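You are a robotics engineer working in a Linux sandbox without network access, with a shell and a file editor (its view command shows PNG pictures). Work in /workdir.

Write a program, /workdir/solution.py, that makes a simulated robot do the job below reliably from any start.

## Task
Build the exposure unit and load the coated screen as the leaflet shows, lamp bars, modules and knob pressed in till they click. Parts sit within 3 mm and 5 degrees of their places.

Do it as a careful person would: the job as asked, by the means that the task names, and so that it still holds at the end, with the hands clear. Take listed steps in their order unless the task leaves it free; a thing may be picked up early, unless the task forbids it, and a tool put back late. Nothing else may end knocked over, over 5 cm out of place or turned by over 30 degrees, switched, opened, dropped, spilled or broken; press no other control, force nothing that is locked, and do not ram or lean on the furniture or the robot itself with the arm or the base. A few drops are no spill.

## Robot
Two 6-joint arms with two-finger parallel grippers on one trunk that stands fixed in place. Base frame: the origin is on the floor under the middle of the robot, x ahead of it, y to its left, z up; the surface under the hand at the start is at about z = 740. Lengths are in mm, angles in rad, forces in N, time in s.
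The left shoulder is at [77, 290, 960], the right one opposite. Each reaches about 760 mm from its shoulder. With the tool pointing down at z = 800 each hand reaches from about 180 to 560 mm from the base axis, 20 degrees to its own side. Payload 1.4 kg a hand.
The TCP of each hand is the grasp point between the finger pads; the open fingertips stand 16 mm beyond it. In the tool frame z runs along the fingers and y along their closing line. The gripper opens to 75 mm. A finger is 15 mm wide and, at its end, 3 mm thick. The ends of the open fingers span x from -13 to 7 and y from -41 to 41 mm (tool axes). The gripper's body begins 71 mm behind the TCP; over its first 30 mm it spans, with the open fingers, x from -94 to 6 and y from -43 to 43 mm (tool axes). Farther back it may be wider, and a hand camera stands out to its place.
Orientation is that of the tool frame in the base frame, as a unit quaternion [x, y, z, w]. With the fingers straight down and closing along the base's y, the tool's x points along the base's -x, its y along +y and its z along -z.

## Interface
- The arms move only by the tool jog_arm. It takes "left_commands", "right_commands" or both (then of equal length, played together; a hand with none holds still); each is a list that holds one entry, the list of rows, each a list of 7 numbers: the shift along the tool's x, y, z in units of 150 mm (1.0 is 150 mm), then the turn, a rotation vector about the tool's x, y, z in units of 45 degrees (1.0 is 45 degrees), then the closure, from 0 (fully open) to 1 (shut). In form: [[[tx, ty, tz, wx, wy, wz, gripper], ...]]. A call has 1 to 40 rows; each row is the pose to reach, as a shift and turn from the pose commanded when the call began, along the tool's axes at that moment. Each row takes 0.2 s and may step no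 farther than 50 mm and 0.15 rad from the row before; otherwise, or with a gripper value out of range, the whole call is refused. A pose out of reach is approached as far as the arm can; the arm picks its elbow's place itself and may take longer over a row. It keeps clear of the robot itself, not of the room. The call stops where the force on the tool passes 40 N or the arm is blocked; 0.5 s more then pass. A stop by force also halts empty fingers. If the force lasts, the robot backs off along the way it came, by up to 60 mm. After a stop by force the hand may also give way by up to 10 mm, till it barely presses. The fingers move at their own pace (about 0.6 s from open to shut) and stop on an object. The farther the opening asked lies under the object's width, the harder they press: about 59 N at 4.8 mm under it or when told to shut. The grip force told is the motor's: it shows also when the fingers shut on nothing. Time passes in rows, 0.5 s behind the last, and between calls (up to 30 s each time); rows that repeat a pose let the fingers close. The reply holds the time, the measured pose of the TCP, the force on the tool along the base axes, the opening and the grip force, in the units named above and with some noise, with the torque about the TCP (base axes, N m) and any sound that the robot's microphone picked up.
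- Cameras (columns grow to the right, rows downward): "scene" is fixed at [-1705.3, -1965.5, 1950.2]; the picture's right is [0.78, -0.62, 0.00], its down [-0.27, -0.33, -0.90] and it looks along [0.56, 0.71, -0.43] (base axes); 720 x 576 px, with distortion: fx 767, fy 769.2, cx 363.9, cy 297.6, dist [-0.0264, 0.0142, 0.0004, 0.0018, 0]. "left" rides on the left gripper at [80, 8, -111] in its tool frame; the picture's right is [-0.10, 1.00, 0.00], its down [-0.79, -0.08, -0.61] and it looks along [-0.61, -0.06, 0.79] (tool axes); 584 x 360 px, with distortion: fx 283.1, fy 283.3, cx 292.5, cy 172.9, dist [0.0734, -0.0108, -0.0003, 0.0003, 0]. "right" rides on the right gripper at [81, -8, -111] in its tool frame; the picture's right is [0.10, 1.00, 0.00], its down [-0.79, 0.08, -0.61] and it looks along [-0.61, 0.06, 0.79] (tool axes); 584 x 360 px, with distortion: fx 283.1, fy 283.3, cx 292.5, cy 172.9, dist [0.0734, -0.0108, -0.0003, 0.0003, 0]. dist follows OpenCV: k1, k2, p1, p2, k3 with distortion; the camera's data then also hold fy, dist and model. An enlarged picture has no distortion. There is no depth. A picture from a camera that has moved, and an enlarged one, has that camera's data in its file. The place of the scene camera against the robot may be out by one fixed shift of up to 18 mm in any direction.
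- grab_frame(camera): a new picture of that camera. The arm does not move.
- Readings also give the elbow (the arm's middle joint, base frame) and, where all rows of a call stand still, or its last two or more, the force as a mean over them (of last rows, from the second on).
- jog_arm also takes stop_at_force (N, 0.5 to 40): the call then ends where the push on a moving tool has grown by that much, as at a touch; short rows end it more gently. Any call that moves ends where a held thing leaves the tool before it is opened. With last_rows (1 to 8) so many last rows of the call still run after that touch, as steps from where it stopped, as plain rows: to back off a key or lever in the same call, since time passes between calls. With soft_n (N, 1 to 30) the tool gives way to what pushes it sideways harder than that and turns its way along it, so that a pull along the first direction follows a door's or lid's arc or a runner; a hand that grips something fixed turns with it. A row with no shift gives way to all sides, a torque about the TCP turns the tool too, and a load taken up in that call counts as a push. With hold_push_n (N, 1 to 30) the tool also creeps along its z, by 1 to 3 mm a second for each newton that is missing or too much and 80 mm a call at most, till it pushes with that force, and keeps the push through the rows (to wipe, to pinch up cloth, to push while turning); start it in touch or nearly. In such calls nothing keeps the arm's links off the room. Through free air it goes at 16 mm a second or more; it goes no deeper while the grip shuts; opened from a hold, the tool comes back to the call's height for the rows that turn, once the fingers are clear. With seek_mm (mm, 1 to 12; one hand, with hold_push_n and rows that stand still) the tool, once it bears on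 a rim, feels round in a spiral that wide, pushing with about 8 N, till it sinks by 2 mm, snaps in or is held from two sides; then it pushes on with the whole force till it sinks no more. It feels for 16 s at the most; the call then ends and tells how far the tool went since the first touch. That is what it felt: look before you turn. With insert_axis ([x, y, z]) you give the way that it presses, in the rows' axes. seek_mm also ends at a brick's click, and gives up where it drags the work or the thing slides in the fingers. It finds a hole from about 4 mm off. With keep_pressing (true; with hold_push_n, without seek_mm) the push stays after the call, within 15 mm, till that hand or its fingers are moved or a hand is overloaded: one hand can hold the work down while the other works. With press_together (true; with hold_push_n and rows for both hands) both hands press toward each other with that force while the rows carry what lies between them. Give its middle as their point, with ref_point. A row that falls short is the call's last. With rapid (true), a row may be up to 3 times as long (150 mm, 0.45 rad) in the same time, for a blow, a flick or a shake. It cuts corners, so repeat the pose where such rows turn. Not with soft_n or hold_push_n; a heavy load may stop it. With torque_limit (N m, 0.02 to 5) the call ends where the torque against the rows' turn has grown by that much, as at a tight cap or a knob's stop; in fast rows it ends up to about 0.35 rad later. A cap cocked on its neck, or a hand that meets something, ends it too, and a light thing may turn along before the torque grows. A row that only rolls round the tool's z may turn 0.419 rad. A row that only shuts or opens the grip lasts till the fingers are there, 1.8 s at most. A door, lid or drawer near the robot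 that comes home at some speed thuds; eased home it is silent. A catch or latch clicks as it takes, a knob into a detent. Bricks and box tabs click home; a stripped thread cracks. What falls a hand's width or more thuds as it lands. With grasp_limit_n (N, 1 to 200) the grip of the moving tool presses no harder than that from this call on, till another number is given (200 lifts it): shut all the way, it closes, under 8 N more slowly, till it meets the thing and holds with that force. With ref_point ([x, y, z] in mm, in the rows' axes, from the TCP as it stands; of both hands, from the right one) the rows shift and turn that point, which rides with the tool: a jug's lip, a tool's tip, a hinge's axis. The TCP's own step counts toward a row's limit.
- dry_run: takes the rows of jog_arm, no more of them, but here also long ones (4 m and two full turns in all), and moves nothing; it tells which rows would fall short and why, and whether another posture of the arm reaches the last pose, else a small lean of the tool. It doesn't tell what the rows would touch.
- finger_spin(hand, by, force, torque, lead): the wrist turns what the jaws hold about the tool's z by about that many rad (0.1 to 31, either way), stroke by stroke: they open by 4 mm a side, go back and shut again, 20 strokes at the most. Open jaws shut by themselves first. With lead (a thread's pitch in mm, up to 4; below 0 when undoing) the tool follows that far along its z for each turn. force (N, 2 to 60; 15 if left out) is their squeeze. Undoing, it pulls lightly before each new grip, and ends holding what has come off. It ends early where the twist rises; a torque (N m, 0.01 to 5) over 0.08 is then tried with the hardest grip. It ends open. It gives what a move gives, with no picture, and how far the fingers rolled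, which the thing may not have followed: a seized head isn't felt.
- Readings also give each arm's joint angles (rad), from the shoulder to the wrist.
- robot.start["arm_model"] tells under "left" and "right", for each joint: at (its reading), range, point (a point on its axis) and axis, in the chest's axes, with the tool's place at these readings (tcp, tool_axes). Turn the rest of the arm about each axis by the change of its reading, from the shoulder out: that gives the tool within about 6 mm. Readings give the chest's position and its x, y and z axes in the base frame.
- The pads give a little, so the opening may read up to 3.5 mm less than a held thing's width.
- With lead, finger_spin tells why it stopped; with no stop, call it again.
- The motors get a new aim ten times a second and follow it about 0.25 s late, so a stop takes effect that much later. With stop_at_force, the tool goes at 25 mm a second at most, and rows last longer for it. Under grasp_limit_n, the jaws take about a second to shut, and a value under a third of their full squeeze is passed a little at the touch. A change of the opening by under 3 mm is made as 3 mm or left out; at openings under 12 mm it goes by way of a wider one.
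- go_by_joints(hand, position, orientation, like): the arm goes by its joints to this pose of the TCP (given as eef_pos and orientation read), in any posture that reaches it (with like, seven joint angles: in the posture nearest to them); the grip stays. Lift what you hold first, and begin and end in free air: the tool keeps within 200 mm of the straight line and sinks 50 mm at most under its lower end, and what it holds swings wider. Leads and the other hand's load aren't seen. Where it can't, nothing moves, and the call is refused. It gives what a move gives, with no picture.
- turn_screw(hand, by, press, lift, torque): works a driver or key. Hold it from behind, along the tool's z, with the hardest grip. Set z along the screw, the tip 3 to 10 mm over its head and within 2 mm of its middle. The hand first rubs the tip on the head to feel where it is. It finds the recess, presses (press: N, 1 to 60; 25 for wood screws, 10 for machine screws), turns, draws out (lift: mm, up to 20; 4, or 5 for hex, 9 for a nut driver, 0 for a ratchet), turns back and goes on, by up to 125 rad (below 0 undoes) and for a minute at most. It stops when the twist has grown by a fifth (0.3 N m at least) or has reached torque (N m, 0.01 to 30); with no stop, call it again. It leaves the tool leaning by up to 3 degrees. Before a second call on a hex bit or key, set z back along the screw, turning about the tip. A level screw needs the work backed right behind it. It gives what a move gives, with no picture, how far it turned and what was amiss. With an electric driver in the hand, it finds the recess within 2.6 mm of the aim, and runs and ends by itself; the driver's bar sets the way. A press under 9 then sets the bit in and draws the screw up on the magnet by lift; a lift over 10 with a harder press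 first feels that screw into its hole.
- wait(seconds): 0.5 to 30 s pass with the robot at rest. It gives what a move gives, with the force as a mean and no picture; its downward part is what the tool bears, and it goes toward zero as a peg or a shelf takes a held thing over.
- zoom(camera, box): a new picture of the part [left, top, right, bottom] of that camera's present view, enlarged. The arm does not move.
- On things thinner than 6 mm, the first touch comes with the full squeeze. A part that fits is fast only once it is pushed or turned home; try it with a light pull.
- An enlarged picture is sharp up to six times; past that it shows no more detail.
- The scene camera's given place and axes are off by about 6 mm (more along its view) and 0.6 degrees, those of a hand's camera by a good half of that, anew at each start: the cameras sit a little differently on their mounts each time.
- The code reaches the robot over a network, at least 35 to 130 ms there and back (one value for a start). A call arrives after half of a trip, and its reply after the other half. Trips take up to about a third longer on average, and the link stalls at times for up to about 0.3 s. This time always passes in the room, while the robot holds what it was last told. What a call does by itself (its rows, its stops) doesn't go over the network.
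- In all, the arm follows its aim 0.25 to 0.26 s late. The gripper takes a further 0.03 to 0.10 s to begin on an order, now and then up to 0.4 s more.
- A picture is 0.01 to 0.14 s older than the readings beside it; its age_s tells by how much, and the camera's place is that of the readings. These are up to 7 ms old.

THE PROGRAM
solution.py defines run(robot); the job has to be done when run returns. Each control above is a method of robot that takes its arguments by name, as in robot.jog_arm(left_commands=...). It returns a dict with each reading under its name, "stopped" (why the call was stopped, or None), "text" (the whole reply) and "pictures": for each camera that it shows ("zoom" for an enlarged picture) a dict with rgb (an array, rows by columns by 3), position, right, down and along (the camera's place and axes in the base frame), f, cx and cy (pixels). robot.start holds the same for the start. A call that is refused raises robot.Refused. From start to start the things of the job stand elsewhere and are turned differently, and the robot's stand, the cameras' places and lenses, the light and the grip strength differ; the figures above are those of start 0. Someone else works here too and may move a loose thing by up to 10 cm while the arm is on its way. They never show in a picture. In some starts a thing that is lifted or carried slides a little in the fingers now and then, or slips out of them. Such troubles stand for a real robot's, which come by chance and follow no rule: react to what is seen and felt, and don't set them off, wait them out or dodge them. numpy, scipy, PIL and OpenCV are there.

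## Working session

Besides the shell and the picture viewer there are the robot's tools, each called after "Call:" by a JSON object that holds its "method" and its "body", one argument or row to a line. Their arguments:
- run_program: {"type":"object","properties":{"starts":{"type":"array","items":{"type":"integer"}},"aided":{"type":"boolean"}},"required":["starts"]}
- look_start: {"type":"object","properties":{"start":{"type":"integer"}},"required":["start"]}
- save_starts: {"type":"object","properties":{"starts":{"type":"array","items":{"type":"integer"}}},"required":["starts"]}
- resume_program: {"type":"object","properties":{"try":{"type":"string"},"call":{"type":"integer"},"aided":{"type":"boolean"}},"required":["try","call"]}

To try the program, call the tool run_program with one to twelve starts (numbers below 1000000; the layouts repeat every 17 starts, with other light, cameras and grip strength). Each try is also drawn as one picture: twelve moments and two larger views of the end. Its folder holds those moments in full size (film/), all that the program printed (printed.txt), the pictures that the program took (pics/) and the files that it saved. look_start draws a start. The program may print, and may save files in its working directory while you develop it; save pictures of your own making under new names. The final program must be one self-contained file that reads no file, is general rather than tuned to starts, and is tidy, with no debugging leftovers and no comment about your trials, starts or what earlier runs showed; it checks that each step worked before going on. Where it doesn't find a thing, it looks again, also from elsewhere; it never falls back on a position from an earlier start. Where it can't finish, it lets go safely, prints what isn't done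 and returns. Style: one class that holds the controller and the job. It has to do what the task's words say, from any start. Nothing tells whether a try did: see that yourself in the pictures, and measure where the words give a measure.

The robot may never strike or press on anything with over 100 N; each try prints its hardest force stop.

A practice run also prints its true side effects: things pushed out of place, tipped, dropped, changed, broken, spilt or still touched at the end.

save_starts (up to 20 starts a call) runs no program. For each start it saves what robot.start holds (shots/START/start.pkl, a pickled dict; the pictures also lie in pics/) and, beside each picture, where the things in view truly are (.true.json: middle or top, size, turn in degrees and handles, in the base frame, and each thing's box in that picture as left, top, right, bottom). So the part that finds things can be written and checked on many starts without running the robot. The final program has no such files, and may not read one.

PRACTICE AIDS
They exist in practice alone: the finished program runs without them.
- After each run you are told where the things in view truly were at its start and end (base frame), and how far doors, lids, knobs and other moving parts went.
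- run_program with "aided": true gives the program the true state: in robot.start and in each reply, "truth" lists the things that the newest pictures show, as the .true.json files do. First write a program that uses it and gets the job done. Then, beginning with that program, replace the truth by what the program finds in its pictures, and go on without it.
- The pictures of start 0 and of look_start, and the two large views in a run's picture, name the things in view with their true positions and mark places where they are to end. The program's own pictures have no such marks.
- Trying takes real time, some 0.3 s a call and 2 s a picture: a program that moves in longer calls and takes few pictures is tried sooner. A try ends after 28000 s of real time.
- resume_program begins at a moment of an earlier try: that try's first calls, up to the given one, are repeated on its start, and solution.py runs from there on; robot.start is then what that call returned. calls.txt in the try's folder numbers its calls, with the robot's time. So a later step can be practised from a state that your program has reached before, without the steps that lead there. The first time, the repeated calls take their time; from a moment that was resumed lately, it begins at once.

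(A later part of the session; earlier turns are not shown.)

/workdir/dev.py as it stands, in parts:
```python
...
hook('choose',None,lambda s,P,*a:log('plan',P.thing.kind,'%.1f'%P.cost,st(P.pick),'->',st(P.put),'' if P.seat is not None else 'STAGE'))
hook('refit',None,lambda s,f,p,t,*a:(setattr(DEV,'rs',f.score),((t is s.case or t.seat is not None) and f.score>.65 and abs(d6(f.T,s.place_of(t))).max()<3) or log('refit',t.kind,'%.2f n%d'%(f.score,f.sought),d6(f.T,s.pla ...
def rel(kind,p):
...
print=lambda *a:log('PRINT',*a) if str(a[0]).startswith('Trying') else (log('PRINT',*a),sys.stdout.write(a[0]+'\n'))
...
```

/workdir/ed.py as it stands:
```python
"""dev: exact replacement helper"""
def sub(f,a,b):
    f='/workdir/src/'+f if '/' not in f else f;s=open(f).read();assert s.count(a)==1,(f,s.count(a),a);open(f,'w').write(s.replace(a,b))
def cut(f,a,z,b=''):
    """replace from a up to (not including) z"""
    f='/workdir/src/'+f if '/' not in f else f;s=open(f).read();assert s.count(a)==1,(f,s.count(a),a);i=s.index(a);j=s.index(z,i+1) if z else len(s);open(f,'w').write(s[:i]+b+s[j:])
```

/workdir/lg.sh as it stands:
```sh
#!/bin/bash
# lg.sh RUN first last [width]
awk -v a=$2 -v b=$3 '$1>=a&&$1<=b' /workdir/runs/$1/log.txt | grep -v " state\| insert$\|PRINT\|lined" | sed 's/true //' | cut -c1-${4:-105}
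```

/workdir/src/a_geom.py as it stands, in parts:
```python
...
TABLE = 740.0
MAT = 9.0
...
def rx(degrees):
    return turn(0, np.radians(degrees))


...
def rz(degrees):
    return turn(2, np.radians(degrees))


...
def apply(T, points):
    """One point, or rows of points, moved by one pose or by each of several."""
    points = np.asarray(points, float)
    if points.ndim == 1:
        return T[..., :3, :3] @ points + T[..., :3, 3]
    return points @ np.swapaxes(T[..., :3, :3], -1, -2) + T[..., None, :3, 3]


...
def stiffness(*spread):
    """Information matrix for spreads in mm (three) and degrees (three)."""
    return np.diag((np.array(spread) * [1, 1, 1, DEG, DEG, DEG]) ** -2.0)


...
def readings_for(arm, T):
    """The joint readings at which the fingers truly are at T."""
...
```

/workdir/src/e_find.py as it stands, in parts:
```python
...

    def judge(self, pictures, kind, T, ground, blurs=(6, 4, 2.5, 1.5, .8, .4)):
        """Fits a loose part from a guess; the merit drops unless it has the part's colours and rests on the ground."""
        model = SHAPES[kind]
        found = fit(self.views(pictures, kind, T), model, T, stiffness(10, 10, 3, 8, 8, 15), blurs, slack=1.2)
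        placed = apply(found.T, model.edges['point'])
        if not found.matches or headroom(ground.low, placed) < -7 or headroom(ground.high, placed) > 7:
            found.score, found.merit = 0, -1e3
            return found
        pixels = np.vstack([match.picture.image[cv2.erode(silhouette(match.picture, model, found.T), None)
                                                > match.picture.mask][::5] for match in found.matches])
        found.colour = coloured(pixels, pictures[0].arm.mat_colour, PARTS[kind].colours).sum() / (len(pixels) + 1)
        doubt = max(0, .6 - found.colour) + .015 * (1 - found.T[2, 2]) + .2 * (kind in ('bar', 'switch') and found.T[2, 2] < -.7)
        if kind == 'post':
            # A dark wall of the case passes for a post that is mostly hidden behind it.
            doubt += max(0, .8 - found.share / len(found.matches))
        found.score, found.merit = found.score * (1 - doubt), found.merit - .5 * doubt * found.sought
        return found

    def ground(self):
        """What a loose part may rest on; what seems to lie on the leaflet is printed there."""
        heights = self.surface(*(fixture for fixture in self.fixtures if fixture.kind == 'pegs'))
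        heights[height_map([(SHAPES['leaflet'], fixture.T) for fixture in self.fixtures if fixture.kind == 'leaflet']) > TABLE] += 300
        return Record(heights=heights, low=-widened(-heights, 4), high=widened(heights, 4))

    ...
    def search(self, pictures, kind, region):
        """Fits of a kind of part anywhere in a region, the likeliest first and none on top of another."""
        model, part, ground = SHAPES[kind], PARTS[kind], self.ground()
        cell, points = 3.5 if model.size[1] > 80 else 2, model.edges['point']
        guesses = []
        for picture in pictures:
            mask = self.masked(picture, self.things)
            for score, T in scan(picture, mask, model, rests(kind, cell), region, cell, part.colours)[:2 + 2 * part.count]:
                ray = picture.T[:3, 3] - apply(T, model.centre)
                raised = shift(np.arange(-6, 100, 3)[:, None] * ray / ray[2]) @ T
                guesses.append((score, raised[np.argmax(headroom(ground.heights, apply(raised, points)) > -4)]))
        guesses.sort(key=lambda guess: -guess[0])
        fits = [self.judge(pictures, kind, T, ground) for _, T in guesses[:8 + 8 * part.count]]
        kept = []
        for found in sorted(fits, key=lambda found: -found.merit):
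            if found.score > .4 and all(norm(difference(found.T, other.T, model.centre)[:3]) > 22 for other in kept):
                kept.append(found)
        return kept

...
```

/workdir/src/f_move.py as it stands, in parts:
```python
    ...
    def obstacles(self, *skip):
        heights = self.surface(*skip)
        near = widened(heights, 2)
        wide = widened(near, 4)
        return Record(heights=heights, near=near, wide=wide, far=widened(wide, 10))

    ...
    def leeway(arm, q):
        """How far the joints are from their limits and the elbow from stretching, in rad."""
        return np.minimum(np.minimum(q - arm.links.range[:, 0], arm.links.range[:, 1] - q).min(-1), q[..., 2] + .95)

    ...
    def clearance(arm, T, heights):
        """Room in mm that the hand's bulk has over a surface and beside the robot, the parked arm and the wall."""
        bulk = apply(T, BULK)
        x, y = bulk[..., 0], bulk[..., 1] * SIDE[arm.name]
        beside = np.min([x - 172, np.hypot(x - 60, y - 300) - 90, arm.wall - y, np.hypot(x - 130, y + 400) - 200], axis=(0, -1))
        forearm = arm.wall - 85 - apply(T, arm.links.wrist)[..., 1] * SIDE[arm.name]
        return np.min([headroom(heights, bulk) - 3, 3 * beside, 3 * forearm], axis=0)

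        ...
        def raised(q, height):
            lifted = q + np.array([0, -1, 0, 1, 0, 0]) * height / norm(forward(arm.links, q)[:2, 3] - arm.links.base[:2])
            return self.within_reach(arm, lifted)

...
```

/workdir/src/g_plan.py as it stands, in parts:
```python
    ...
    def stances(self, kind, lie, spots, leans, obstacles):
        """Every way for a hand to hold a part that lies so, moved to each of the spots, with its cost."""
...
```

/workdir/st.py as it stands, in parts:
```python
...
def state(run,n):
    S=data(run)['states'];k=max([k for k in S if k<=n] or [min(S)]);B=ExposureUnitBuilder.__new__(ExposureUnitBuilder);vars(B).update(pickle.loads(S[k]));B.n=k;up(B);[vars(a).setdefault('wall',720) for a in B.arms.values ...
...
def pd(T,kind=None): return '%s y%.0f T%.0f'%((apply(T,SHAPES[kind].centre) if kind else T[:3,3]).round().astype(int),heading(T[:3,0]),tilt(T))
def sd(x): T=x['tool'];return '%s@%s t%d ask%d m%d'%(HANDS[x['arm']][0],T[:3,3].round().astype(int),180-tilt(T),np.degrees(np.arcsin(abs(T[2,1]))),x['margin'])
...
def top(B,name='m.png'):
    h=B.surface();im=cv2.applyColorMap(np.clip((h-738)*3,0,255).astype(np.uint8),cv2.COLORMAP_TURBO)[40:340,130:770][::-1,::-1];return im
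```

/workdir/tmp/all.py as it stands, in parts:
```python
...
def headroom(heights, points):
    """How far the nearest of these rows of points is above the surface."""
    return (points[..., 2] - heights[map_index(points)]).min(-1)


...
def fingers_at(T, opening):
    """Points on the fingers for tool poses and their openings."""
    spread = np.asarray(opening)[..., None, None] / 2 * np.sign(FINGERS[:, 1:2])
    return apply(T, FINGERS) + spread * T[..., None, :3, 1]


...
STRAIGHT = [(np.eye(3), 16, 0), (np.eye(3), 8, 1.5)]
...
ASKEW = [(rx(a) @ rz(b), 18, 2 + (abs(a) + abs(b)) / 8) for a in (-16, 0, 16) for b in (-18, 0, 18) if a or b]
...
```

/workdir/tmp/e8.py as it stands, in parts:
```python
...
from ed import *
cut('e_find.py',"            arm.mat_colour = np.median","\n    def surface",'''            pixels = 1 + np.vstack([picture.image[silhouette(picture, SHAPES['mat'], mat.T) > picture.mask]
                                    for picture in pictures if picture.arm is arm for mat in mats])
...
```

```bash
cd /workdir && python3 - <<'P'
from ed import *
sub('e_find.py',"def judge(self, pictures, kind, T, ground, blurs=(6, 4, 2.5, 1.5, .8, .4)):","def judge(self, pictures, kind, T, ground, blurs=(6, 4, 2.5, 1.5, .8, .4), lean=8):")
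sub('e_find.py',"stiffness(10, 10, 3, 8, 8, 15), blurs, slack=1.2)","stiffness(10, 10, 3, lean, lean, 15), blurs, slack=1.2)")
sub('e_find.py',"""                guesses.append((score, raised[np.argmax(headroom(ground.heights, apply(raised, points)) > -4)]))
        guesses.sort(key=lambda guess: -guess[0])
        fits = [self.judge(pictures, kind, T, ground) for _, T in guesses[:8 + 8 * part.count]]
""","""                guesses += [(score - .1 * (apply(T, points)[:, 2].min() > TABLE + MAT + 6), T)
                            for T in raised[headroom(ground.heights, apply(raised, points)) > -4][:1]]
        guesses.sort(key=lambda guess: -guess[0])
        fits = [self.judge(pictures, kind, T, ground, lean=lean) for _, T in guesses[:8 + 8 * part.count] for lean in (.5, 8)]
""")
P
sed -i "s/lambda s,f,p,t,\*a:(setattr/lambda s,f,p,t,*a,**k:(setattr/" dev.py; python3 t5.py 2>&1 | cut -c1-400
```

```text
75 1 0.68 [ 571 -347  759] y36 T10 -8.8 -8.8 [ 382. -287. 1050.]
119 1 0.64 [ 577 -343  761] y54 T12 -8.8 -8.8 [ 439. -277.  915.]
195 1 0.90 [ 569 -344  763] y36 T17 -7.9 -8.0 [ 389. -377. 1030.]
562 1 0.94 [ 574 -344  755] y46 T14 -14.3 -14.3 [ 444. -313. 1097.]
564 1 0.98 [ 570 -343  758] y45 T9 -9.2 -9.2 [ 488. -343. 1102.]
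leaflet ['[723 -60 740] y5 T0']
12 [(0.77, 1, 467, -85, 785), (0.76, 1, 459, -87, 785), (0.75, 1, 590, -45, 788), (0.72, 1, 573, -97, 785), (0.71, 1, 596, -100, 785), (0.71, 1, 556, -56, 785), (0.7, 1, 576, -342, 761), (0.7, 1, 455, -51, 782), (0.69, 1, 573, -102, 785), (0.69, 1, 570, -346, 761), (0.69, 1, 460, -59, 785), (0.68, 1, 474, -102, 785), (0.67, 1, 712, -244, 809), (0.67, 1, 456, -52, 779), (0.67, 1, 439, 120, 779), (0
[('0.65', '[458 -62 783] y91 T12'), ('0.84', '[ 568 -344  763] y44 T1'), ('0.65', '[464 -85 783] y7 T3'), ('0.68', '[597 -97 781] y97 T10'), ('0.55', '[445 123 777] y95 T11'), ('0.67', '[570 -96 782] y172 T12'), ('0.57', '[586 -45 787] y177 T6'), ('0.54', '[560 -52 783] y174 T17'), ('0.54', '[588 130 768] y-8 T13')] 17.54987359046936
true 0.7911604868432502 [ 568 -347  763] y33 T17
26 [(0.83, 1, 576, -340, 761), (0.83, 1, 482, -81, 785), (0.82, 1, 582, -336, 761), (0.75, 1, 709, -223, 836), (0.71, 1, 708, -217, 824), (0.71, 1, 707, -77, 812), (0.69, 1, 714, -168, 857), (0.68, 1, 689, -4, 821), (0.67, 1, 688, 21, 830), (0.67, 1, 446, 4, 779), (0.66, 1, 684, 37, 815), (0.65, 1, 591, -128, 785), (0.65, 1, 469, -97, 785), (0.65, 1, 436, 145, 779), (0.62, 1, 451, 137, 773), (0.61
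[('0.83', '[ 573 -342  758] y44 T0'), ('0.69', '[ 707 -218  823] y3 T18'), ('0.56', '[691  -9 818] y135 T14'), ('0.42', '[452  -7 775] y91 T2')] 15.611162900924683
true 0 [ 569 -344  763] y36 T17
```

```bash
cd /workdir && cat src/h_handle.py
```

```text
    # ------------------------------------------------------------ handling parts

    def refit(self, pictures, thing, *spread, bare=False):
        """Fits a thing near its known pose, the case with its pane unless bare; spreads as in stiffness."""
        T, model = self.place_of(thing), SHAPES['unit' if thing is self.case and self.loading and not bare else thing.kind]
        views = self.views(pictures, thing.kind, T, thing)
        fits = [fit(views, model, T, stiffness(*spread), (*coarse, 1.2, .7, .5, .4)) for coarse in ((), (4, 2.8, 1.8))]
        return max(fits, key=lambda found: found.merit - (norm((found.T - T)[:2, 3]) / spread[0]) ** 2)

    def correct(self, arm, miss, pivot):
        """Moves the hand's aim by what a point of it was seen to miss."""
        self.settle(arm, nudged(tool_pose(arm, arm.aim), miss, pivot))

    def close_up(self, arm, thing):
        model = SHAPES[thing.kind]
        return self.snap(arm, apply(self.place_of(thing), model.centre), norm(model.size) / 2 + 12)

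    def grip(self, arm, thing, stance):
        """Steers the fingers round a part by sight, shuts them, and measures how it sits between them."""
        model, down = SHAPES[thing.kind], way_in(stance['tool'])
        gap = min(45, apply(thing.T, model.corners)[:, 2].max() + 24 - stance['tool'][2, 3])
        round_from_above = not PARTS[thing.kind].period and abs(thing.T[2, 2]) > .9
        self.call_up(arm)
        arm.opening = min(75, stance['width'] + stance['margin'])
        self.approach(arm, shift(-gap * down) @ stance['tool'])
        for _ in range(3):
            found = self.refit([self.close_up(arm, thing)], thing, 5, 5, .7, .5, .5, .1 if round_from_above else 4)
            if found.score < (.55 if norm((found.T - thing.T)[:2, 3]) < 4 else .64):
                raise Setback(f'the {thing.kind} is no longer where it was')
            tool = found.T @ inv(thing.T) @ stance['tool']
            miss = difference(shift(-gap * down) @ tool, tool_pose(arm, arm.q), PADS)
            self.correct(arm, miss, PADS)
            if norm(miss[:2]) < stance['margin'] / 4:
                break
        if thing.seat is not None:
            self.case.T = shift((found.T - thing.T)[:3, 3] * [1, 1, 0]) @ self.case.T
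        self.step(arm, (gap - 5) * down, 6)
        self.creep(arm, tool, down)
        if down @ (tool - tool_pose(arm, arm.q))[:3, 3] > 7:
            for other in self.things:
                other.unsure |= other.seat is None and norm((other.T - thing.T)[:2, 3]) < 90 + SHAPES[other.kind].size[0] / 2
            self.slide(arm, shift(-(gap + 10) * down) @ tool)
            raise Setback(f'something is in the way to the {thing.kind}')
        self.set_opening(arm, 0, 4)
        if not -np.clip(.11 * stance['width'], 3.8, 5) < arm.width - stance['width'] < 3:
            raise Setback(f'the fingers did not get the {thing.kind}')
        along_pads = difference(inv(tool_pose(arm, arm.q)) @ tool, np.eye(4), PADS) * [1, 0, 1, 0, 1, 0]
        arm.held, arm.grasp, thing.seat = thing, nudged(np.eye(4), along_pads, PADS) @ stance['grasp'], None
        arm.grasp = self.fit_grasp(arm, [self.close_up(arm, thing)], grounded=True)
        arm.point = apply(arm.grasp, model.centre)

    def lift(self, arm):
        part = PARTS[arm.held.kind]
        self.step(arm, 8 * Z, 3, part.weight * Z)
        self.step(arm, max(30, part.entry) * Z)

    def let_go(self, arm, margin=8):
        """Opens the fingers and draws them out."""
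        if arm.held:
            arm.held.T, arm.held = self.place_of(arm.held), None
        self.set_opening(arm, min(75, arm.width + margin + 2))
        arm.point = PADS
        self.step(arm, -35 * way_in(tool_pose(arm, arm.aim)), 7, np.zeros(3))

    def land(self, arm, move):
        """Lowers the held part onto what is under it, and hands its weight over."""
        self.step(arm, move, 2.5)
        self.play(arm, [arm.aim] * 2, push=np.zeros(3))

    def fit_grasp(self, arm, pictures, grounded=False):
        """Fits the held part between the pads, where pictures tell little about its distance.

        While it stands on the ground its height is known; afterwards a change has to show clearly to be believed."""
        thing, tools = arm.held, [tool_pose(arm, picture.q) for picture in pictures]
        model, down = SHAPES[thing.kind], way_in(tools[0]) @ tools[0][:3, :3]
        views = [self.views([picture], thing.kind, tool @ arm.grasp, thing, tool)[0] for picture, tool in zip(pictures, tools)]
        level = np.cross(Y, down)

        def trial(doubt, slides, turns, *guesses):
            turns = np.diag(turns) * DEG
            modes = np.block([[np.diag(slides) @ [level, Y, down], np.zeros((3, 3))],
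                              [np.cross(turns, apply(arm.grasp, model.centre) - PADS), turns]])
            fits = [fit(views, model, guess @ arm.grasp, np.linalg.inv(modes.T @ modes),
                        (2.5, 1.7, 1.2, .7, .5, .4), arm.grasp) for guess in (np.eye(4), *guesses)]
            return [(found.merit - doubt * len(views), found) for found in fits]

        if grounded:
            trials = trial(0, (3, .5, .1), (.5, .5, .7), *shift(np.outer([-3, 3], level)))
        else:
            trials = [*trial(0, (.03, .1, .03), (.1, .1, .1)),
                      *trial(4, (.03, .1, 4), (.1, .1, .1), *shift(np.outer([-3, 3, 7], down))),
                      *trial(35 if thing.kind == 'fan' else 13, (2 if model.size[0] > 100 else .03, .5, 2), (2, 5, 1),
                             *(about(PADS, ry(swing)) for swing in (-18, -8, 8, 18))),
                      *trial(35 if thing.kind == 'fan' else 15, (4, .3, 6), (1, 2, .5),
                             *shift(lattice([-3, 3], [0], [0, 6]) @ [level, Y, down]))]
            if thing.kind in ('pane', 'screen'):
                trials += trial(2.5, (3, .1, .03), (.1, .1, .1), *shift(np.outer([-3, 3], level)))
        found = max(trials, key=lambda entry: entry[0])[1]
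        return found.T if found.score > (.5 if grounded else .65) else arm.grasp

    def check_grasp(self, arm):
        """Follows a part that has slid in the fingers; as what lies behind it can feign that, it has to show from three places."""
        pictures, corners = [self.close_up(arm, arm.held)], SHAPES[arm.held.kind].corners
        grasp = self.fit_grasp(arm, pictures)
        if norm(apply(grasp, corners) - apply(arm.grasp, corners), axis=1).max() > 1:
            tool = tool_pose(arm, arm.aim)
            moves = [25 * Z, 25 * Z + 20 * unit((arm.links.base - tool[:3, 3]) @ tool[:3, 1] * tool[:3, 1] * [1, 1, 0])]
            for move in moves:
                self.step(arm, move)
                pictures.append(self.close_up(arm, arm.held))
            grasp = self.fit_grasp(arm, pictures)
            for move in moves[::-1]:
                self.step(arm, -move)
        arm.grasp = grasp

    def set_down(self, arm, stance):
        """Puts the held part on the bench; one that is to drop from an edge onto its face is pressed down a little."""
        self.travel(arm, readings_for(arm, shift(25 * Z) @ stance['tool']))
        self.check_grasp(arm)
        self.settle(arm, shift(10 * Z) @ stance['tool'] @ stance['grasp'] @ inv(arm.grasp))
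        self.land(arm, -12.5 * Z)
        if stance['margin'] == NARROW[0][1]:
            self.step(arm, -3 * Z, 1, -3 * Z)
        self.let_go(arm, stance['margin'])

    def seated(self, *kinds):
        return [thing for kind in kinds for thing in self.things if thing.kind == kind and thing.seat is not None]

    def landmarks(self):
        """What tells where the case is; the last is the nearest to the work."""
        return [self.case, *self.seated('pane')] if self.loading else [self.case]

    def sight_seat(self, arm, seat):
        """Looks past the held part for its place, and follows the case by what shows of it."""
        radius = max(norm(SHAPES[arm.held.kind].size[:2]) / 2 + 45, 120 * self.loading)
        picture, goal = self.snap(arm, self.place_of(arm.held)[:3, 3], radius), None
        for mark in self.landmarks():
            found = self.refit([picture], mark, 3, 3, 1, .3, .3, 1.5)
            if found.score > .55 and found.sought > 20:
                goal = found.T @ inv(self.place_of(mark)) @ self.case.T @ seat
                self.case.T = levelled(goal, TABLE + seat[2, 3]) @ inv(seat)
        if goal is None:
            raise Setback('the case is no longer where it was')
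        return goal

    def line_up(self, arm, seat, aside):
        """Steers the held part by sight to just over its place, and returns how far over."""
        thing, part = arm.held, PARTS[arm.held.kind]
        foot = lattice([-.5, .5], [-.5, .5], [0]) * SHAPES[thing.kind].size * bool(part.period)
        for look in range(7):
            goal = shift((part.entry + HOVER) * Z + aside) @ self.sight_seat(arm, seat)
            off = apply(goal, foot) - apply(self.place_of(thing), foot)
            if norm(off[:, :2], axis=1).max() < .5 + .15 * look and np.abs(off[:, 2]).max() < 3:
                return HOVER - off[:, 2].mean()
            miss = difference(goal, self.place_of(thing))
            self.correct(arm, miss * (1 if norm(miss[:3]) > 4 else .6), arm.grasp[:3, 3])
        return HOVER

    def press_home(self, arm, goal, most):
        """Presses harder and harder until the part clicks; if it does not, takes it higher, clear of the socket's rim."""
        thing, width = arm.held, arm.width
        for force in np.linspace(9, most, 5):
            if not self.clicked:
                self.bear(arm, -force * Z)
        self.bear(arm, -4 * Z)
        in_socket = (inv(goal) @ self.place_of(thing))[2, 3] < 5
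        self.bear(arm, np.zeros(3))
        tool, rise = tool_pose(arm, arm.q), SHAPES[thing.kind].size[2] + 2.5 - apply(inv(arm.grasp), PADS)[2]
        if in_socket and not self.clicked:
            self.set_opening(arm, width + 6)
            self.creep(arm, shift(min(rise, 2.8) * Z) @ tool, Z)
        if in_socket and not self.clicked:
            self.set_opening(arm, 0)
            arm.grasp = shift((tool - tool_pose(arm, arm.q))[2, 3] * tool[2, :3]) @ arm.grasp
            if arm.width < width / 2:
                raise Setback(f'the fingers lost the {thing.kind}')
        return self.clicked

    def lower(self, arm, seat, landed=0):
        """Steers a part that has play in its place down to the very middle of it; tells whether it got down."""
        thing, limit, near = arm.held, np.inf, .6 if landed else 1
        for _ in range(12):
            miss = difference(self.sight_seat(arm, seat), self.place_of(thing))[:3]
            height, aside = -miss[2], np.clip(.6 * miss, -3, 3) * [1, 1, 0]
            if height > limit:
                return False
            if height > 11:
                self.step(arm, aside - 9 * Z, 2.5)
                limit = height - 2
                continue
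            if landed and norm(miss[:2]) < near + .15 * landed:
                break
            if landed:
                self.step(arm, 9 * Z, 3, PARTS[thing.kind].weight * Z)
                self.correct(arm, np.r_[aside - 2 * Z, 0, 0, 0], PADS)
            self.land(arm, -7 * Z if landed else aside - (max(height, 0) + 1.5) * Z)
            landed, limit = landed + 1, 2.7 if thing.kind == 'screen' else 7
        return True

    def insert(self, arm, seat):
        """Puts the held part into its place; where it lands on the rim, that tells its true distance for the next try."""
        thing, part, most = arm.held, PARTS[arm.held.kind], 26
        mouth, middle = part.entry - (1.8 if part.clicks else 3), seat
        for pad in self.seated('pad'):
            seat = shift((pad.seat - seat)[:3, 3] * [1, 1, 0]) @ seat
        self.approach(arm, shift((part.entry + 15) * Z) @ self.case.T @ seat @ inv(arm.grasp))
        ahead = unit(np.cross(tool_pose(arm, arm.q)[:3, 1], Z))
        for along, across in ((0, 0), (0, 0), (1, 0), (-1, 0), (0, 1), (0, -1), (2, 0), (-2, 0)):
            self.check_grasp(arm)
            gap = self.line_up(arm, seat, 1.1 * (along * ahead + across * np.cross(Z, ahead)))
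            for depth in (gap + 7.5, 3, 3)[:1 if part.clicks else 3]:
                self.step(arm, -depth * Z, 2)
                if part.clicks:
                    self.bear(arm, -4 * Z)
                goal = self.sight_seat(arm, seat)
                *aside, height = (inv(goal) @ self.place_of(thing))[:3, 3]
                if height < mouth or norm(aside) > 1.5:
                    break
            if part.clicks and (height < mouth or height < part.entry + 1 and norm(aside) < 1.2 or self.clicked):
                self.step(arm, -max(height, 0) * Z, 4)
                if self.press_home(arm, goal, most):
                    return
                most = min(most + 3, 33)
            elif height >= mouth:
                ray = arm.eye[:3, 3] - arm.grasp[:3, 3]
                ray /= max(.4 * norm(ray), tool_pose(arm, arm.q)[2, :3] @ ray)
                arm.grasp = shift(np.clip(part.entry - .5 - height, -3, 3) * ray * (SHAPES[thing.kind].size[1] < 45)) @ arm.grasp
            elif not self.loading:
                return self.land(arm, -(max(height, 0) + 1.5) * Z)
            elif self.lower(arm, middle):
                return
            self.bear(arm, part.weight * Z)
            self.step(arm, (part.entry + HOVER + 4 - (inv(goal) @ self.place_of(thing))[2, 3]) * Z, 4)
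            self.settle(arm, shift((part.entry + HOVER) * Z) @ goal @ inv(arm.grasp))
        raise Setback(f'the {thing.kind} does not go in')

    def check_seated(self, thing, seat):
        """Measures from several sides whether a part sits in its place, and where it and the loose ones under it sit."""
        middle = SHAPES[thing.kind].centre
        pictures = self.look_round(apply(self.place_of(thing), middle), 70 if thing.kind == 'post' else 105, 2 + self.loading)
        for mark, spread in zip(self.landmarks(), ((6, 6, 3, .7, .7, 2), (2, 2, 2, .3, .3, 1))):
            if mark is not self.case:
                # The pane has play on the posts and may have been nudged.
                seen = inv(self.case.T) @ self.refit(pictures, mark, 3, 3, 3, 1.5, 1.5, 3).T
                mark.seat = levelled(nudged(mark.seat, difference(seen, mark.seat) / 2, (0, 0, 0)), PANE)
            fits = [self.refit([picture], mark, *spread, bare=True) for picture in pictures]
            for picture, found in zip(pictures, fits):
                picture.T = self.place_of(mark) @ inv(found.T) @ picture.T
            pictures = [picture for picture, found in zip(pictures, fits) if found.score > .55]
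            if len(pictures) < 2:
                raise Setback('the case is no longer where it was')
        found = self.refit(pictures, thing, 3, 3, 3, 1.5, 1.5, 3)
        off = difference(inv(self.case.T) @ found.T, seat, middle)
        aside, proud = 9 if self.loading else 3, 6 if thing.kind in ('pad', 'weight') else 3
        if found.score < .5 or norm(off[:2]) > aside or off[2] > proud or norm(off[3:5]) > 4 * DEG:
            thing.T, thing.seat = found.T, None
            raise Setback(f'the {thing.kind} does not sit in its place')
        for other in self.seated('screen', 'pad', 'weight') or [thing]:
            found = self.refit(pictures, other, 1.5, 1.5, .2, .1, .1, 1.5) if self.loading else found
            other.seat = levelled(inv(self.case.T) @ found.T, other.seat[2, 3])

    def centre(self, plan):
        """Checks a part that was let go in its place, and sets it anew as long as the load sits off the middle.

        A screen that has been shoved aside is pushed back with what lies in it."""
        arm, thing, aim = plan.arm, plan.thing, plan.seat
        for attempt in range(6):
            self.check_seated(thing, plan.seat)
            offs = [(other.seat - plan.seat)[:3, 3] * [1, 1, 0] for other in self.seated('screen', 'pad', 'weight')]
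            limits = np.minimum(2.3, np.array([1.8, 1.6, 1.4][3 - len(offs):]) + .15 * attempt)
            if all(norm(off) < limit for off, limit in zip(offs, limits)) or attempt == 5:
                return
            thing.T, aim = self.place_of(thing), shift(-.5 * np.mean(offs[1:] or offs, axis=0)) @ aim
            plan.put['tool'] = thing.T @ inv(plan.put['grasp'])
            self.grip(arm, thing, plan.put)
            if len(offs) > 1 and norm(offs[0]) > limits[0]:
                play = 2.6 if thing.kind == 'pad' else 3.6
                self.lower(arm, shift(-play * np.sign(offs[0]) * (np.abs(offs[0]) > 1)) @ aim, 1)
            self.lower(arm, aim, 1)
            thing.seat = plan.seat
            self.let_go(arm)

    # ------------------------------------------------------------ moving the case

    def lane(self, goal):
        """The room that the case sweeps on its way to a goal."""
        block = shape(box(0, 0, 296, 206, 0, 40, 'plain'))
        return [(block, nudged(self.case.T, share * difference(goal, self.case.T), (0, 0, 0))) for share in np.linspace(0, 1, 7)]

    def working_place(self):
        """The nearest place between the mats to which the case can be drawn."""
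        fixed = height_map([(SHAPES[fixture.kind], fixture.T) for fixture in self.fixtures]) > TABLE + 1
        front = apply(self.case.T, SHAPES['case'].corners)[:, 0].min()
        farthest = min(front - self.bench()[0, 0] + 25, self.case.T[0, 3] - 345)
        moves = [shift((-pull, aside, 0)) @ self.case.T for pull in np.arange(farthest, 20, -20) for aside in (0, 10, -10, 20, -20)]
        touched = (fixed & (height_map(self.lane(self.case.T)[:1]) > TABLE + 1)).sum()
        return next((goal for goal in moves if (fixed & (height_map(self.lane(goal)) > TABLE + 1)).sum() <= touched), self.case.T)

    def rim_hold(self, goal):
        """The arm and the tool's pose on the case's rim, nearly in line with its weight, that serve best for a move."""
        obstacles, options = self.obstacles(self.case), []
        holds = [pose(rz(turned + flip) @ DOWN @ ry(lean), (*point, RIM - 1.5 + abs(lean) / 15)) @ shift(-PADS)
                 for turned, point in [*((0, (x, y)) for x in range(-40, 21, 10) for y in (-93.5, 93.5)),
                                       *((90, (-138.5, y)) for y in range(-40, 41, 10))]
                 for flip in (0, 180) for lean in range(-30, 31, 10)]
        T = self.case.T @ np.array(holds)
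        out_of_line = (apply(T, PADS) - apply(self.case.T, (25, 0, 0)))[:, 1]
        for arm in self.arms.values():
            leeway = np.min([self.leeway(arm, readings_for(arm, shift(up * Z) @ end @ holds))
                             for end in (self.case.T, goal) for up in (0, 50)], axis=0)
            room = np.min([headroom(obstacles.wide, fingers_at(T, 18)), self.clearance(arm, T, obstacles.far),
                           self.clearance(arm, goal @ holds, obstacles.far)], axis=0)
            cost = np.abs(out_of_line) / 15 + 5 * (1 + T[:, 2, 2]) + 12 * np.maximum(0, .4 - leeway) + 100 * ((room < 0) | (leeway < 0))
            options.append((cost.min(), arm, holds[cost.argmin()]))
        cost, arm, hold = min(options, key=lambda option: option[0])
        if cost >= 100:
            raise Setback('the case cannot be taken by its rim')
        return arm, hold

    def slide_case(self, goal):
        """Slides the case by its rim, with a push that grows until it keeps up."""
        if norm((goal - self.case.T)[:2, 3]) < 15:
            return
        self.find_case()
        arm, hold = self.rim_hold(goal)
        self.call_up(arm)
        arm.opening = 18
        self.approach(arm, shift(25 * Z) @ self.case.T @ hold)
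        found = self.refit([self.snap(arm)], self.case, 5, 5, 1.5, .3, .3, 2)
        if found.score < .55:
            raise Setback('the case is no longer where it was')
        self.correct(arm, difference(shift(20 * Z) @ found.T @ hold, tool_pose(arm, arm.q), PADS), PADS)
        self.step(arm, -22 * Z, 5)
        self.set_opening(arm, 0)
        if not 1.5 < arm.width < 6:
            raise Setback('the fingers did not get the rim')
        start, way, force = tool_pose(arm, arm.q), (goal - self.case.T)[:3, 3], 5
        for _ in range(30):
            gone = (tool_pose(arm, arm.q) - start)[:3, 3] @ unit(way)
            self.case.T = levelled(shift(gone * unit(way)) @ found.T, TABLE)
            if gone > norm(way) + 2:
                break
            behind = (tool_pose(arm, arm.aim) - start)[:3, 3] @ unit(way) - gone
            force = np.clip(force + .12 * (behind - 3), 0, 24)
            self.slide(arm, shift(min(gone + 18, norm(way) + 10) * unit(way)) @ start, 3, force * unit(way))
        self.bear(arm, np.zeros(3))
        self.let_go(arm, 13)
        self.find_case()

    # ------------------------------------------------------------ the job

    def free_hand(self, arm):
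        """Puts what the hand still holds back where it took it, unless it has clicked in, and opens the fingers."""
        if arm.opening and not arm.held:
            return
        source, arm.source = arm.source, None
        self.bear(arm, np.zeros(3))
        if arm.held and source and self.clicked:
            arm.held.seat = source.seat
        elif arm.held and source and not arm.opening and arm.width > 6:
            self.lift(arm)
            return self.set_down(arm, source.pick)
        self.let_go(arm, 14)

    def recover(self):
        """Frees the hands and looks how things stand."""
        for arm in self.arms.values():
            self.free_hand(arm)
        self.find_case()
        for thing in [thing for thing in self.things if thing.unsure and thing.seat is None]:
            self.find_again(thing)

    def persist(self, action, *arguments):
        """Does an action, and again after each setback."""
        for self.setbacks in range(10):
            try:
                if self.setbacks and self.things:
                    self.recover()
                return action(*arguments)
            except Setback as setback:
                print(f'Trying again, as {setback}.')
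        raise Failure

    def advance(self, things, seats=(), keep_free=()):
        """Takes the handiest of some loose parts one hop toward a seat, or out of the way."""
        things[0].unsure = True
        plan = self.choose(things, seats, keep_free)
        thing, arm, things[0].unsure = plan.thing, plan.arm, False
        thing.unsure, arm.source, self.clicked = True, plan, False
        self.grip(arm, thing, plan.pick)
        self.lift(arm)
        if plan.seat is None:
            self.set_down(arm, plan.put)
            self.find_again(thing)
            return
        self.insert(arm, plan.seat)
        thing.seat, arm.source = plan.seat, None
        self.unchecked = None if PARTS[thing.kind].clicks else plan
        self.let_go(arm)
        if PARTS[thing.kind].clicks and not self.clicked:
            thing.seat = None
            raise Setback(f'the {thing.kind} came loose again')

    def fit_one(self, kind, places):
        """Brings one part of a kind nearer to its place or into it, and checks it there."""
        if self.unchecked and self.unchecked.thing.seat is None:
            self.unchecked = None
        if not self.unchecked and self.open_seats(kind, places):
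            if self.missing(kind) == len(self.open_seats(kind, places)):
                self.take_stock([kind])
            things = [thing for thing in self.things if thing.kind == kind and thing.seat is None]
            if not things:
                raise Setback(f'a {kind} is not to be found')
            self.advance(things, self.open_seats(kind, places))
        if self.unchecked:
            self.centre(self.unchecked)
            self.unchecked = None

    def open_seats(self, kind, places):
        taken = [thing.seat[:3, 3] for thing in self.things if thing.kind == kind and thing.seat is not None]
        return [shift(place) for place in places if all(norm(place - other) > 10 for other in taken)]

    def install(self, steps):
        for kind, places in steps:
            for _ in range(8 + 4 * len(places)):
                if self.open_seats(kind, places):
                    self.persist(self.fit_one, kind, places)
            if self.open_seats(kind, places):
                raise Failure

    def shift_case(self, goal):
        """Clears the way of the case and slides it there; where that fails, the job goes on with the case as it stands."""
        if norm((goal - self.case.T)[:2, 3]) < 15:
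            return
        lane = self.lane(goal)
        swept = height_map(lane) > TABLE + 1

        def clear_and_slide():
            for _ in range(12):
                things = [thing for thing in self.things
                          if thing.seat is None and swept[map_index(apply(thing.T, SHAPES[thing.kind].edges['point']))].any()]
                if not things:
                    return self.slide_case(goal)
                self.advance(things, (), lane)

        try:
            self.persist(clear_and_slide)
        except Failure:
            print('The case could not be moved.')
            self.recover()

    def build(self):
        self.persist(self.take_stock, PARTS, self.persist(self.survey))
        home = self.case.T
        self.shift_case(self.working_place())
        self.install(FITTING)
        way = (home - self.case.T)[:3, 3]
        self.shift_case(shift(max(0, norm(way) - 28) * unit(way)) @ self.case.T)
        self.install(LOADING[:1])
        self.loading = True
        self.install(LOADING[1:])

    def run(self):
        try:
            self.build()
        except Setback as setback:
            print(f'Giving up, as {setback}.')
        except Failure:
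            print('Giving up.')
        for arm in list(self.arms.values()) * 3:
            try:
                self.free_hand(arm)
                self.park(arm)
            except Setback as setback:
                print(f'While clearing the hands, {setback}.')
        undone = [f'{len(self.open_seats(*step))} x {step[0]}' for step in FITTING + LOADING if self.open_seats(*step)]
        print('Not in place: ' + ', '.join(undone) if undone else 'The unit is built and the screen is loaded.')


def run(robot):
    ExposureUnitBuilder(robot).run()
```

```bash
cd /workdir && cat t1.py; grep -l "no way to take" runs/04[2-5]*/log.txt; grep -h "no way to take" runs/045*/log.txt | head; grep -n "def leeway" -A12 src/*.py
```

```text
from st import *
import time,sys
def go():
  for run,n,kind in (('043_start203',352,'fan'),('042_start161',384,'fan'),('043_start201',605,'fan'),('038_start133',400,'fan'),('043_start209',464,'driver'),('042_start153',445,'driver')):
    B=state(run,n);B.setbacks=0
    th=[t for t in B.things if t.kind==kind]
    t=time.time()
    try:P=B.choose(th,B.open_seats(*[s for s in FITTING if s[0]==kind][0]),())
    except Setback as e: print(run,e);continue
    f=fingers_at(P.pick['tool'],P.pick['width'])
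    print(run,pd(th[0].T,kind),pl(P),'pads in part',apply(inv(P.pick['grasp']),PADS).round(1),'tips z',[f[s*((f-P.pick['tool'][:3,3])@P.pick['tool'][:3,1])>0][:,2].min().round(1).item() for s in(1,-1)],'%.1fs'%(time.time()-t))
go()
runs/043_start201/log.txt
runs/043_start203/log.txt
runs/045_start218/log.txt
runs/045_start235/log.txt
516 SETBACK in choose there is no way to take the fan
516 PRINT Trying again, as there is no way to take the fan.
527 SETBACK in choose there is no way to take the fan
527 PRINT Trying again, as there is no way to take the fan.
527 SETBACK in choose there is no way to take the fan
527 PRINT Trying again, as there is no way to take the fan.
537 SETBACK in choose there is no way to take the fan
537 PRINT Trying again, as there is no way to take the fan.
src/f_move.py:10:    def leeway(arm, q):
src/f_move.py-11-        """How far the joints are from their limits and the elbow from stretching, in rad."""
src/f_move.py-12-        return np.minimum(np.minimum(q - arm.links.range[:, 0], arm.links.range[:, 1] - q).min(-1), q[..., 2] + .95)
src/f_move.py-13-
src/f_move.py-14-    @staticmethod
src/f_move.py-15-    def within_reach(arm, q):
src/f_move.py-16-        low, high = (arm.links.range + [.02, -.02]).T
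src/f_move.py-17-        return np.clip(q, np.r_[low[:2], -1.15, low[3:]], high)
src/f_move.py-18-
src/f_move.py-19-    @staticmethod
src/f_move.py-20-    def clearance(arm, T, heights):
src/f_move.py-21-        """Room in mm that the hand's bulk has over a surface and beside the robot, the parked arm and the wall."""
src/f_move.py-22-        bulk = apply(T, BULK)
```

```bash
cd /workdir && ./lg.sh 045_start218 495 560 170 | head -50; cat src/f_move.py | sed -n 1,110p
```

```text
499 shut w 51.0 want 52.0 at [622.4 -366.5 767.8] truth [620 -370 760] y-90 T0
500 grasp1 0.76 n65 [-0.2 -0.1 -0.1 0.1 0 -0.1]
500 picked weight w 51.0 sag [-0.2 1.7 -1.9 0.1 -0.4 0.2]
502 set_down
510 find_again
516 inspect weight 0.97 [436.8 -281.6 760.9] y-4.9 T0.0 [434 -284 760] y118 T0
516 SETBACK in choose there is no way to take the fan
520 case [394.9 7.5 740] y-88.4 T0.0 [399 4 759] y-89 T0
520 find_again
527 inspect fan 0.91 [693.2 -370.4 755.7] y65.0 T9.8 [689 -377 755] y-115 T14
527 SETBACK in choose there is no way to take the fan
530 case [397 6.7 740] y-88.5 T0.0 [399 4 759] y-89 T0
530 find_again
537 inspect fan 0.94 [692.9 -370.8 756.3] y-25.0 T10.0 [689 -377 755] y-115 T14
537 plan fan 41.0 r@[689 -368 772] tilt43 ask8 m18 -> r@[370 -367 773] tilt52 ask0 m16 STAGE
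541 refit fan 0.88 n118 [-0.4 1.8 -0.1 -1.3 0.3 0.2]
541 correct [-0.6 0.3 -0.8 -1.3 0.4 -0]
544 shut w 40.2 want 40.0 at [687 -369.5 772] truth [692 -382 758] y-127 T14
545 grasp1 0.12 n44 [0 0 0 0 0 0.]
545 picked fan w 40.2 sag [-1 -1.3 -4.3 0.3 0.1 0]
547 set_down
549 grasp1 0.09 n44 [0 0 0 0 0 0.]
554 find_again
560 inspect fan 0.93 [383.4 -363.7 759.2] y15.9 T0.1 [380 -365 758] y-75 T0
560 plan fan 1.5 r@[384 -363 775] tilt7 ask0 m16 -> r@[412 -92 791] tilt7 ask0 m8
    # ------------------------------------------------------------ moving

    def obstacles(self, *skip):
        heights = self.surface(*skip)
        near = widened(heights, 2)
        wide = widened(near, 4)
        return Record(heights=heights, near=near, wide=wide, far=widened(wide, 10))

    @staticmethod
    def leeway(arm, q):
        """How far the joints are from their limits and the elbow from stretching, in rad."""
        return np.minimum(np.minimum(q - arm.links.range[:, 0], arm.links.range[:, 1] - q).min(-1), q[..., 2] + .95)

    @staticmethod
    def within_reach(arm, q):
        low, high = (arm.links.range + [.02, -.02]).T
        return np.clip(q, np.r_[low[:2], -1.15, low[3:]], high)

    @staticmethod
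    def clearance(arm, T, heights):
        """Room in mm that the hand's bulk has over a surface and beside the robot, the parked arm and the wall."""
        bulk = apply(T, BULK)
        x, y = bulk[..., 0], bulk[..., 1] * SIDE[arm.name]
        beside = np.min([x - 172, np.hypot(x - 60, y - 300) - 90, arm.wall - y, np.hypot(x - 130, y + 400) - 200], axis=(0, -1))
        forearm = arm.wall - 85 - apply(T, arm.links.wrist)[..., 1] * SIDE[arm.name]
        return np.min([headroom(heights, bulk) - 3, 3 * beside, 3 * forearm], axis=0)

    def play(self, arm, path, openings=None, trim=None, push=None):
        """Sends joint angles as rows, led by a trim and by what a steadily changing push needs.

        A call that is cut short is a setback."""
        path, trim = np.array(path), arm.trim if trim is None else trim
        pushes = np.linspace(arm.push, arm.push if push is None else push, len(path) + 1)[1:]
        poses = forward(arm.links, self.within_reach(arm, path + trim + strain(arm.links, path, pushes, arm.point)))
        openings = np.broadcast_to(arm.opening if openings is None else openings, len(poses))
        while len(poses):
            steps = inv(arm.command) @ poses[:40]
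            turns = rotvec(steps[:, :3, :3])
            count = max(1, np.cumprod(norm(turns, axis=1) < 2).sum())
            rows = np.c_[steps[:, :3, 3] / 150, turns / (45 * DEG), np.clip(1 - openings[:40] / 75, 0, 1)][:count]
            reply = self.call('jog_arm', **{arm.name + '_commands': [rows.tolist()]})
            self.take_readings(reply)
            arm.command, arm.opening = poses[count - 1], openings[count - 1]
            if reply['stopped'] or 'out of reach' in reply['text']:
                self.rebase(arm)
                arm.astray, reason = True, reply['stopped'] or 'out of reach'
                if not arm.opening or 'left the tool' not in reason:
                    raise Setback(f'the {arm.name} arm was stopped ({reason})')
            else:
                poses, openings = poses[count:], openings[count:]
        arm.aim, arm.trim, arm.push = self.within_reach(arm, path[-1]), trim, pushes[-1]

    @staticmethod
    def sweep(arm, start, end, stride=40):
        """Evenly spaced joint angles, eased in at the end, that keep within the limits of a row."""
        poses = forward(arm.links, np.linspace(start, end, 21))
        steps = inv(poses[:-1]) @ poses[1:]
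        count = 20 * max(norm(steps[:, :3, 3], axis=1).max() / stride, norm(rotvec(steps[:, :3, :3]), axis=1).max() / .12)
        share = np.cumsum([.5, *[1] * int(count), .5])
        return start + (end - start) * (share / share[-1])[:, None]

    def slide(self, arm, T, stride=12, push=None):
        """Moves the fingers along a straight line."""
        start = tool_pose(arm, arm.aim)
        step = difference(T, start)
        count = 1 + int(max(norm(step[:3]) / stride, norm(step[3:]) / .08))
        path = readings_for(arm, np.array([nudged(start, step * (k + 1) / count, (0, 0, 0)) for k in range(count)]))
        self.play(arm, path, push=push)

    def step(self, arm, move, stride=12, push=None):
        self.slide(arm, shift(move) @ tool_pose(arm, arm.aim), stride, push)

    def creep(self, arm, T, way):
        """Edges on along a way until the readings show the fingers level with T."""
        for _ in range(3):
            rest = way @ (T - tool_pose(arm, arm.q))[:3, 3]
            if rest < .8:
                return
            self.step(arm, min(rest, 5) * way, 2)

    def bear(self, arm, push):
        """Stays where the hand has got to and pushes there with this force."""
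        rows = 2 + int(max(norm(push - arm.push) / 2, np.abs(arm.q - arm.aim).max() / .03))
        self.play(arm, np.linspace(arm.aim, arm.q, rows + 1)[1:], trim=np.zeros(6), push=push)

    def settle(self, arm, T):
        """Goes to T nearby so that friction holds each joint back as it will on the way down from there."""
        q = readings_for(arm, T)
        if self.leeway(arm, q) < -.1:
            raise Setback(f'the {arm.name} arm does not reach')
        lead = LAG * np.where(readings_for(arm, shift(-10 * Z) @ T) - q < -LAG, -1, 1)
        self.play(arm, [*self.sweep(arm, arm.aim, q - 2.5 * lead, 12), *(q - k * lead for k in (2.5, 1, .4, 0))], trim=.6 * lead)

    def travel(self, arm, goal):
        """Goes to joint angles through free air; away from both ends it stays above anything that may stand loose."""
        obstacles, routes = self.obstacles(), []

        def raised(q, height):
            lifted = q + np.array([0, -1, 0, 1, 0, 0]) * height / norm(forward(arm.links, q)[:2, 3] - arm.links.base[:2])
            return self.within_reach(arm, lifted)

        for first, last in sorted(np.ndindex(7, 7), key=sum):
            stops = [arm.aim, *(raised(q, 24 * k) for q, k in ((arm.aim, first), (goal, last)) if k), goal]
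            poses = tool_pose(arm, np.vstack([np.linspace(a, b, 30) for a, b in zip(stops, stops[1:])]))
            points = np.hstack([fingers_at(poses, arm.width), fingers_at(poses, arm.opening)])
            if arm.held:
                points = np.hstack([points, apply(poses @ arm.grasp, SHAPES[arm.held.kind].edges['point'][::3])])
            away = norm(poses[:, None, :2, 3] - poses[[0, -1], :2, 3], axis=2).min(1)
            room = np.min([self.clearance(arm, poses, obstacles.far), 3 * (points[..., 0].min(1) - 125),
                           *(np.where(away < ends, 99, headroom(heights, points))
```

```bash
cd /workdir && cat > t6.py <<'P'
from st import *
import st,time
def go():
  for run,n in (('045_start218',517),('045_start218',528),('045_start235',528),('045_start235',538),('043_start203',352),('043_start201',605)):
    B=state(run,n);B.setbacks=0
    th=[t for t in B.things if t.kind=='fan'][0];T0=th.T.copy();out=[]
    rng=np.random.default_rng(0)
    ob=B.obstacles(th);ar=Record(near=ob.near,wide=ob.wide,far=B.obstacles().far)
    for name,leans in (('old',STRAIGHT+ASKEW),('fine',STRAIGHT+[(rx(a) @ rz(b), 18, 2 + (abs(a) + abs(b)) / 8) for a in (-16,-8,0,8,16) for b in (-18,-9,0,9,18) if a or b]),('wide',STRAIGHT+[(rx(a) @ rz(b), 18, 2 + (abs(a) + abs(b)) / 8) for a in (-16,-8,0,8,16) for b in (-27,-18,-9,0,9,18,27) if a or b])):
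        t=time.time();p=B.stances('fan',th.T,np.eye(4)[None],leans,ar)
        out.append('%s n%d %s %.1f (%.1fs)'%(name,len(p),sd(p[p['cost'].argmin()]) if len(p) else '',p['cost'].min() if len(p) else 0,time.time()-t))
    print(run,B.n,pd(T0,'fan'),*out,sep='\n   ')
go()
P
python3 t6.py
```

```text
045_start218
   516
   [ 693 -372  756] y65 T10
   old n0  0.0 (0.0s)
   fine n1 r@[ 689 -370  772] t43 ask12 m18 34.0 (0.1s)
   wide n1 r@[ 689 -370  772] t43 ask12 m18 34.0 (0.1s)
045_start218
   527
   [ 693 -370  756] y65 T10
   old n0  0.0 (0.0s)
   fine n1 r@[ 689 -368  771] t44 ask12 m18 33.7 (0.1s)
   wide n1 r@[ 689 -368  771] t44 ask12 m18 33.7 (0.1s)
045_start235
   527
   [ 694 -371  757] y-26 T10
   old n0  0.0 (0.0s)
   fine n2 r@[ 690 -368  772] t44 ask0 m18 23.9 (0.1s)
   wide n2 r@[ 690 -368  772] t44 ask0 m18 23.9 (0.1s)
045_start235
   537
   [ 693 -371  756] y65 T10
   old n0  0.0 (0.0s)
   fine n2 r@[ 689 -367  772] t44 ask0 m18 23.8 (0.1s)
   wide n2 r@[ 689 -367  772] t44 ask0 m18 23.8 (0.1s)
043_start203
   352
   [ 688 -420  755] y42 T10
   old n18 r@[ 688 -418  762] t51 ask0 m18 9.8 (0.1s)
   fine n36 r@[ 688 -418  762] t51 ask0 m18 9.8 (0.1s)
   wide n57 r@[ 688 -418  762] t51 ask0 m18 9.8 (0.2s)
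043_start201
   605
   [ 693 -371  756] y66 T10
   old n20 r@[ 694 -374  763] t44 ask6 m18 8.1 (0.1s)
   fine n65 r@[ 687 -369  763] t43 ask5 m18 7.8 (0.1s)
   wide n84 r@[ 687 -369  763] t43 ask5 m18 7.8 (0.1s)
```

```bash
cd /workdir && cat > t7.py <<'P'
from st import *
B=state('043_start201',605);th=[t for t in B.things if t.kind=='fan'][0]
ob=B.obstacles(th);ar=Record(near=ob.near,wide=ob.wide,far=B.obstacles().far)
p=B.stances('fan',th.T,np.eye(4)[None],STRAIGHT+ASKEW,ar);ims=[top(B)]
for run,n in (('045_start218',517),('045_start235',528)):
    B=state(run,n);th=[t for t in B.things if t.kind=='fan'][0];ob=B.obstacles(th);arm=B.arms['right'];ims.append(top(B))
    print([(t.kind,pd(t.T,t.kind)) for t in B.things if t.seat is None and norm((t.T-th.T)[:2,3])<220])
    for x in p[np.argsort(p['cost'])][:6]:
        T=x['tool'][None];f=np.hstack([fingers_at(T,[x['width']+e]) for e in(0,x['margin'])])
        print(sd(x),'%.1f'%x['cost'],headroom(ob.near,f),B.clearance(arm,T,B.obstacles().far),B.leeway(arm,readings_for(arm,T)))
cv2.imwrite('m.png',np.vstack(ims))
P
python3 t7.py
```

```text
[('pad', '[ 621 -233  782] y91 T0'), ('fan', '[ 693 -372  756] y65 T10'), ('driver', '[ 541 -350  764] y134 T0')]
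r@[ 694 -374  763] t44 ask6 m18 8.1 [3.53] [-18.61] [0.24]
r@[ 687 -371  763] t44 ask6 m18 9.7 [4.51] [-17.86] [0.33]
r@[ 694 -374  763] t44 ask6 m18 10.4 [3.83] [-18.54] [0.24]
r@[ 687 -371  766] t44 ask6 m18 11.1 [7.47] [-14.9] [0.32]
r@[ 680 -367  765] t44 ask6 m18 11.9 [2.19] [-16.18] [0.41]
r@[ 687 -371  766] t44 ask6 m18 13.8 [3.06] [-14.97] [0.32]
[('pad', '[ 621 -232  782] y90 T0'), ('fan', '[ 694 -371  757] y-26 T10'), ('driver', '[ 541 -350  764] y134 T0')]
r@[ 694 -374  763] t44 ask6 m18 8.1 [3.53] [-18.53] [0.24]
r@[ 687 -371  763] t44 ask6 m18 9.7 [4.51] [-17.78] [0.33]
r@[ 694 -374  763] t44 ask6 m18 10.4 [3.83] [-18.45] [0.24]
r@[ 687 -371  766] t44 ask6 m18 11.1 [7.47] [-14.82] [0.33]
r@[ 680 -367  765] t44 ask6 m18 11.9 [2.] [-16.12] [0.41]
r@[ 687 -371  766] t44 ask6 m18 13.8 [2.93] [-14.89] [0.33]
```

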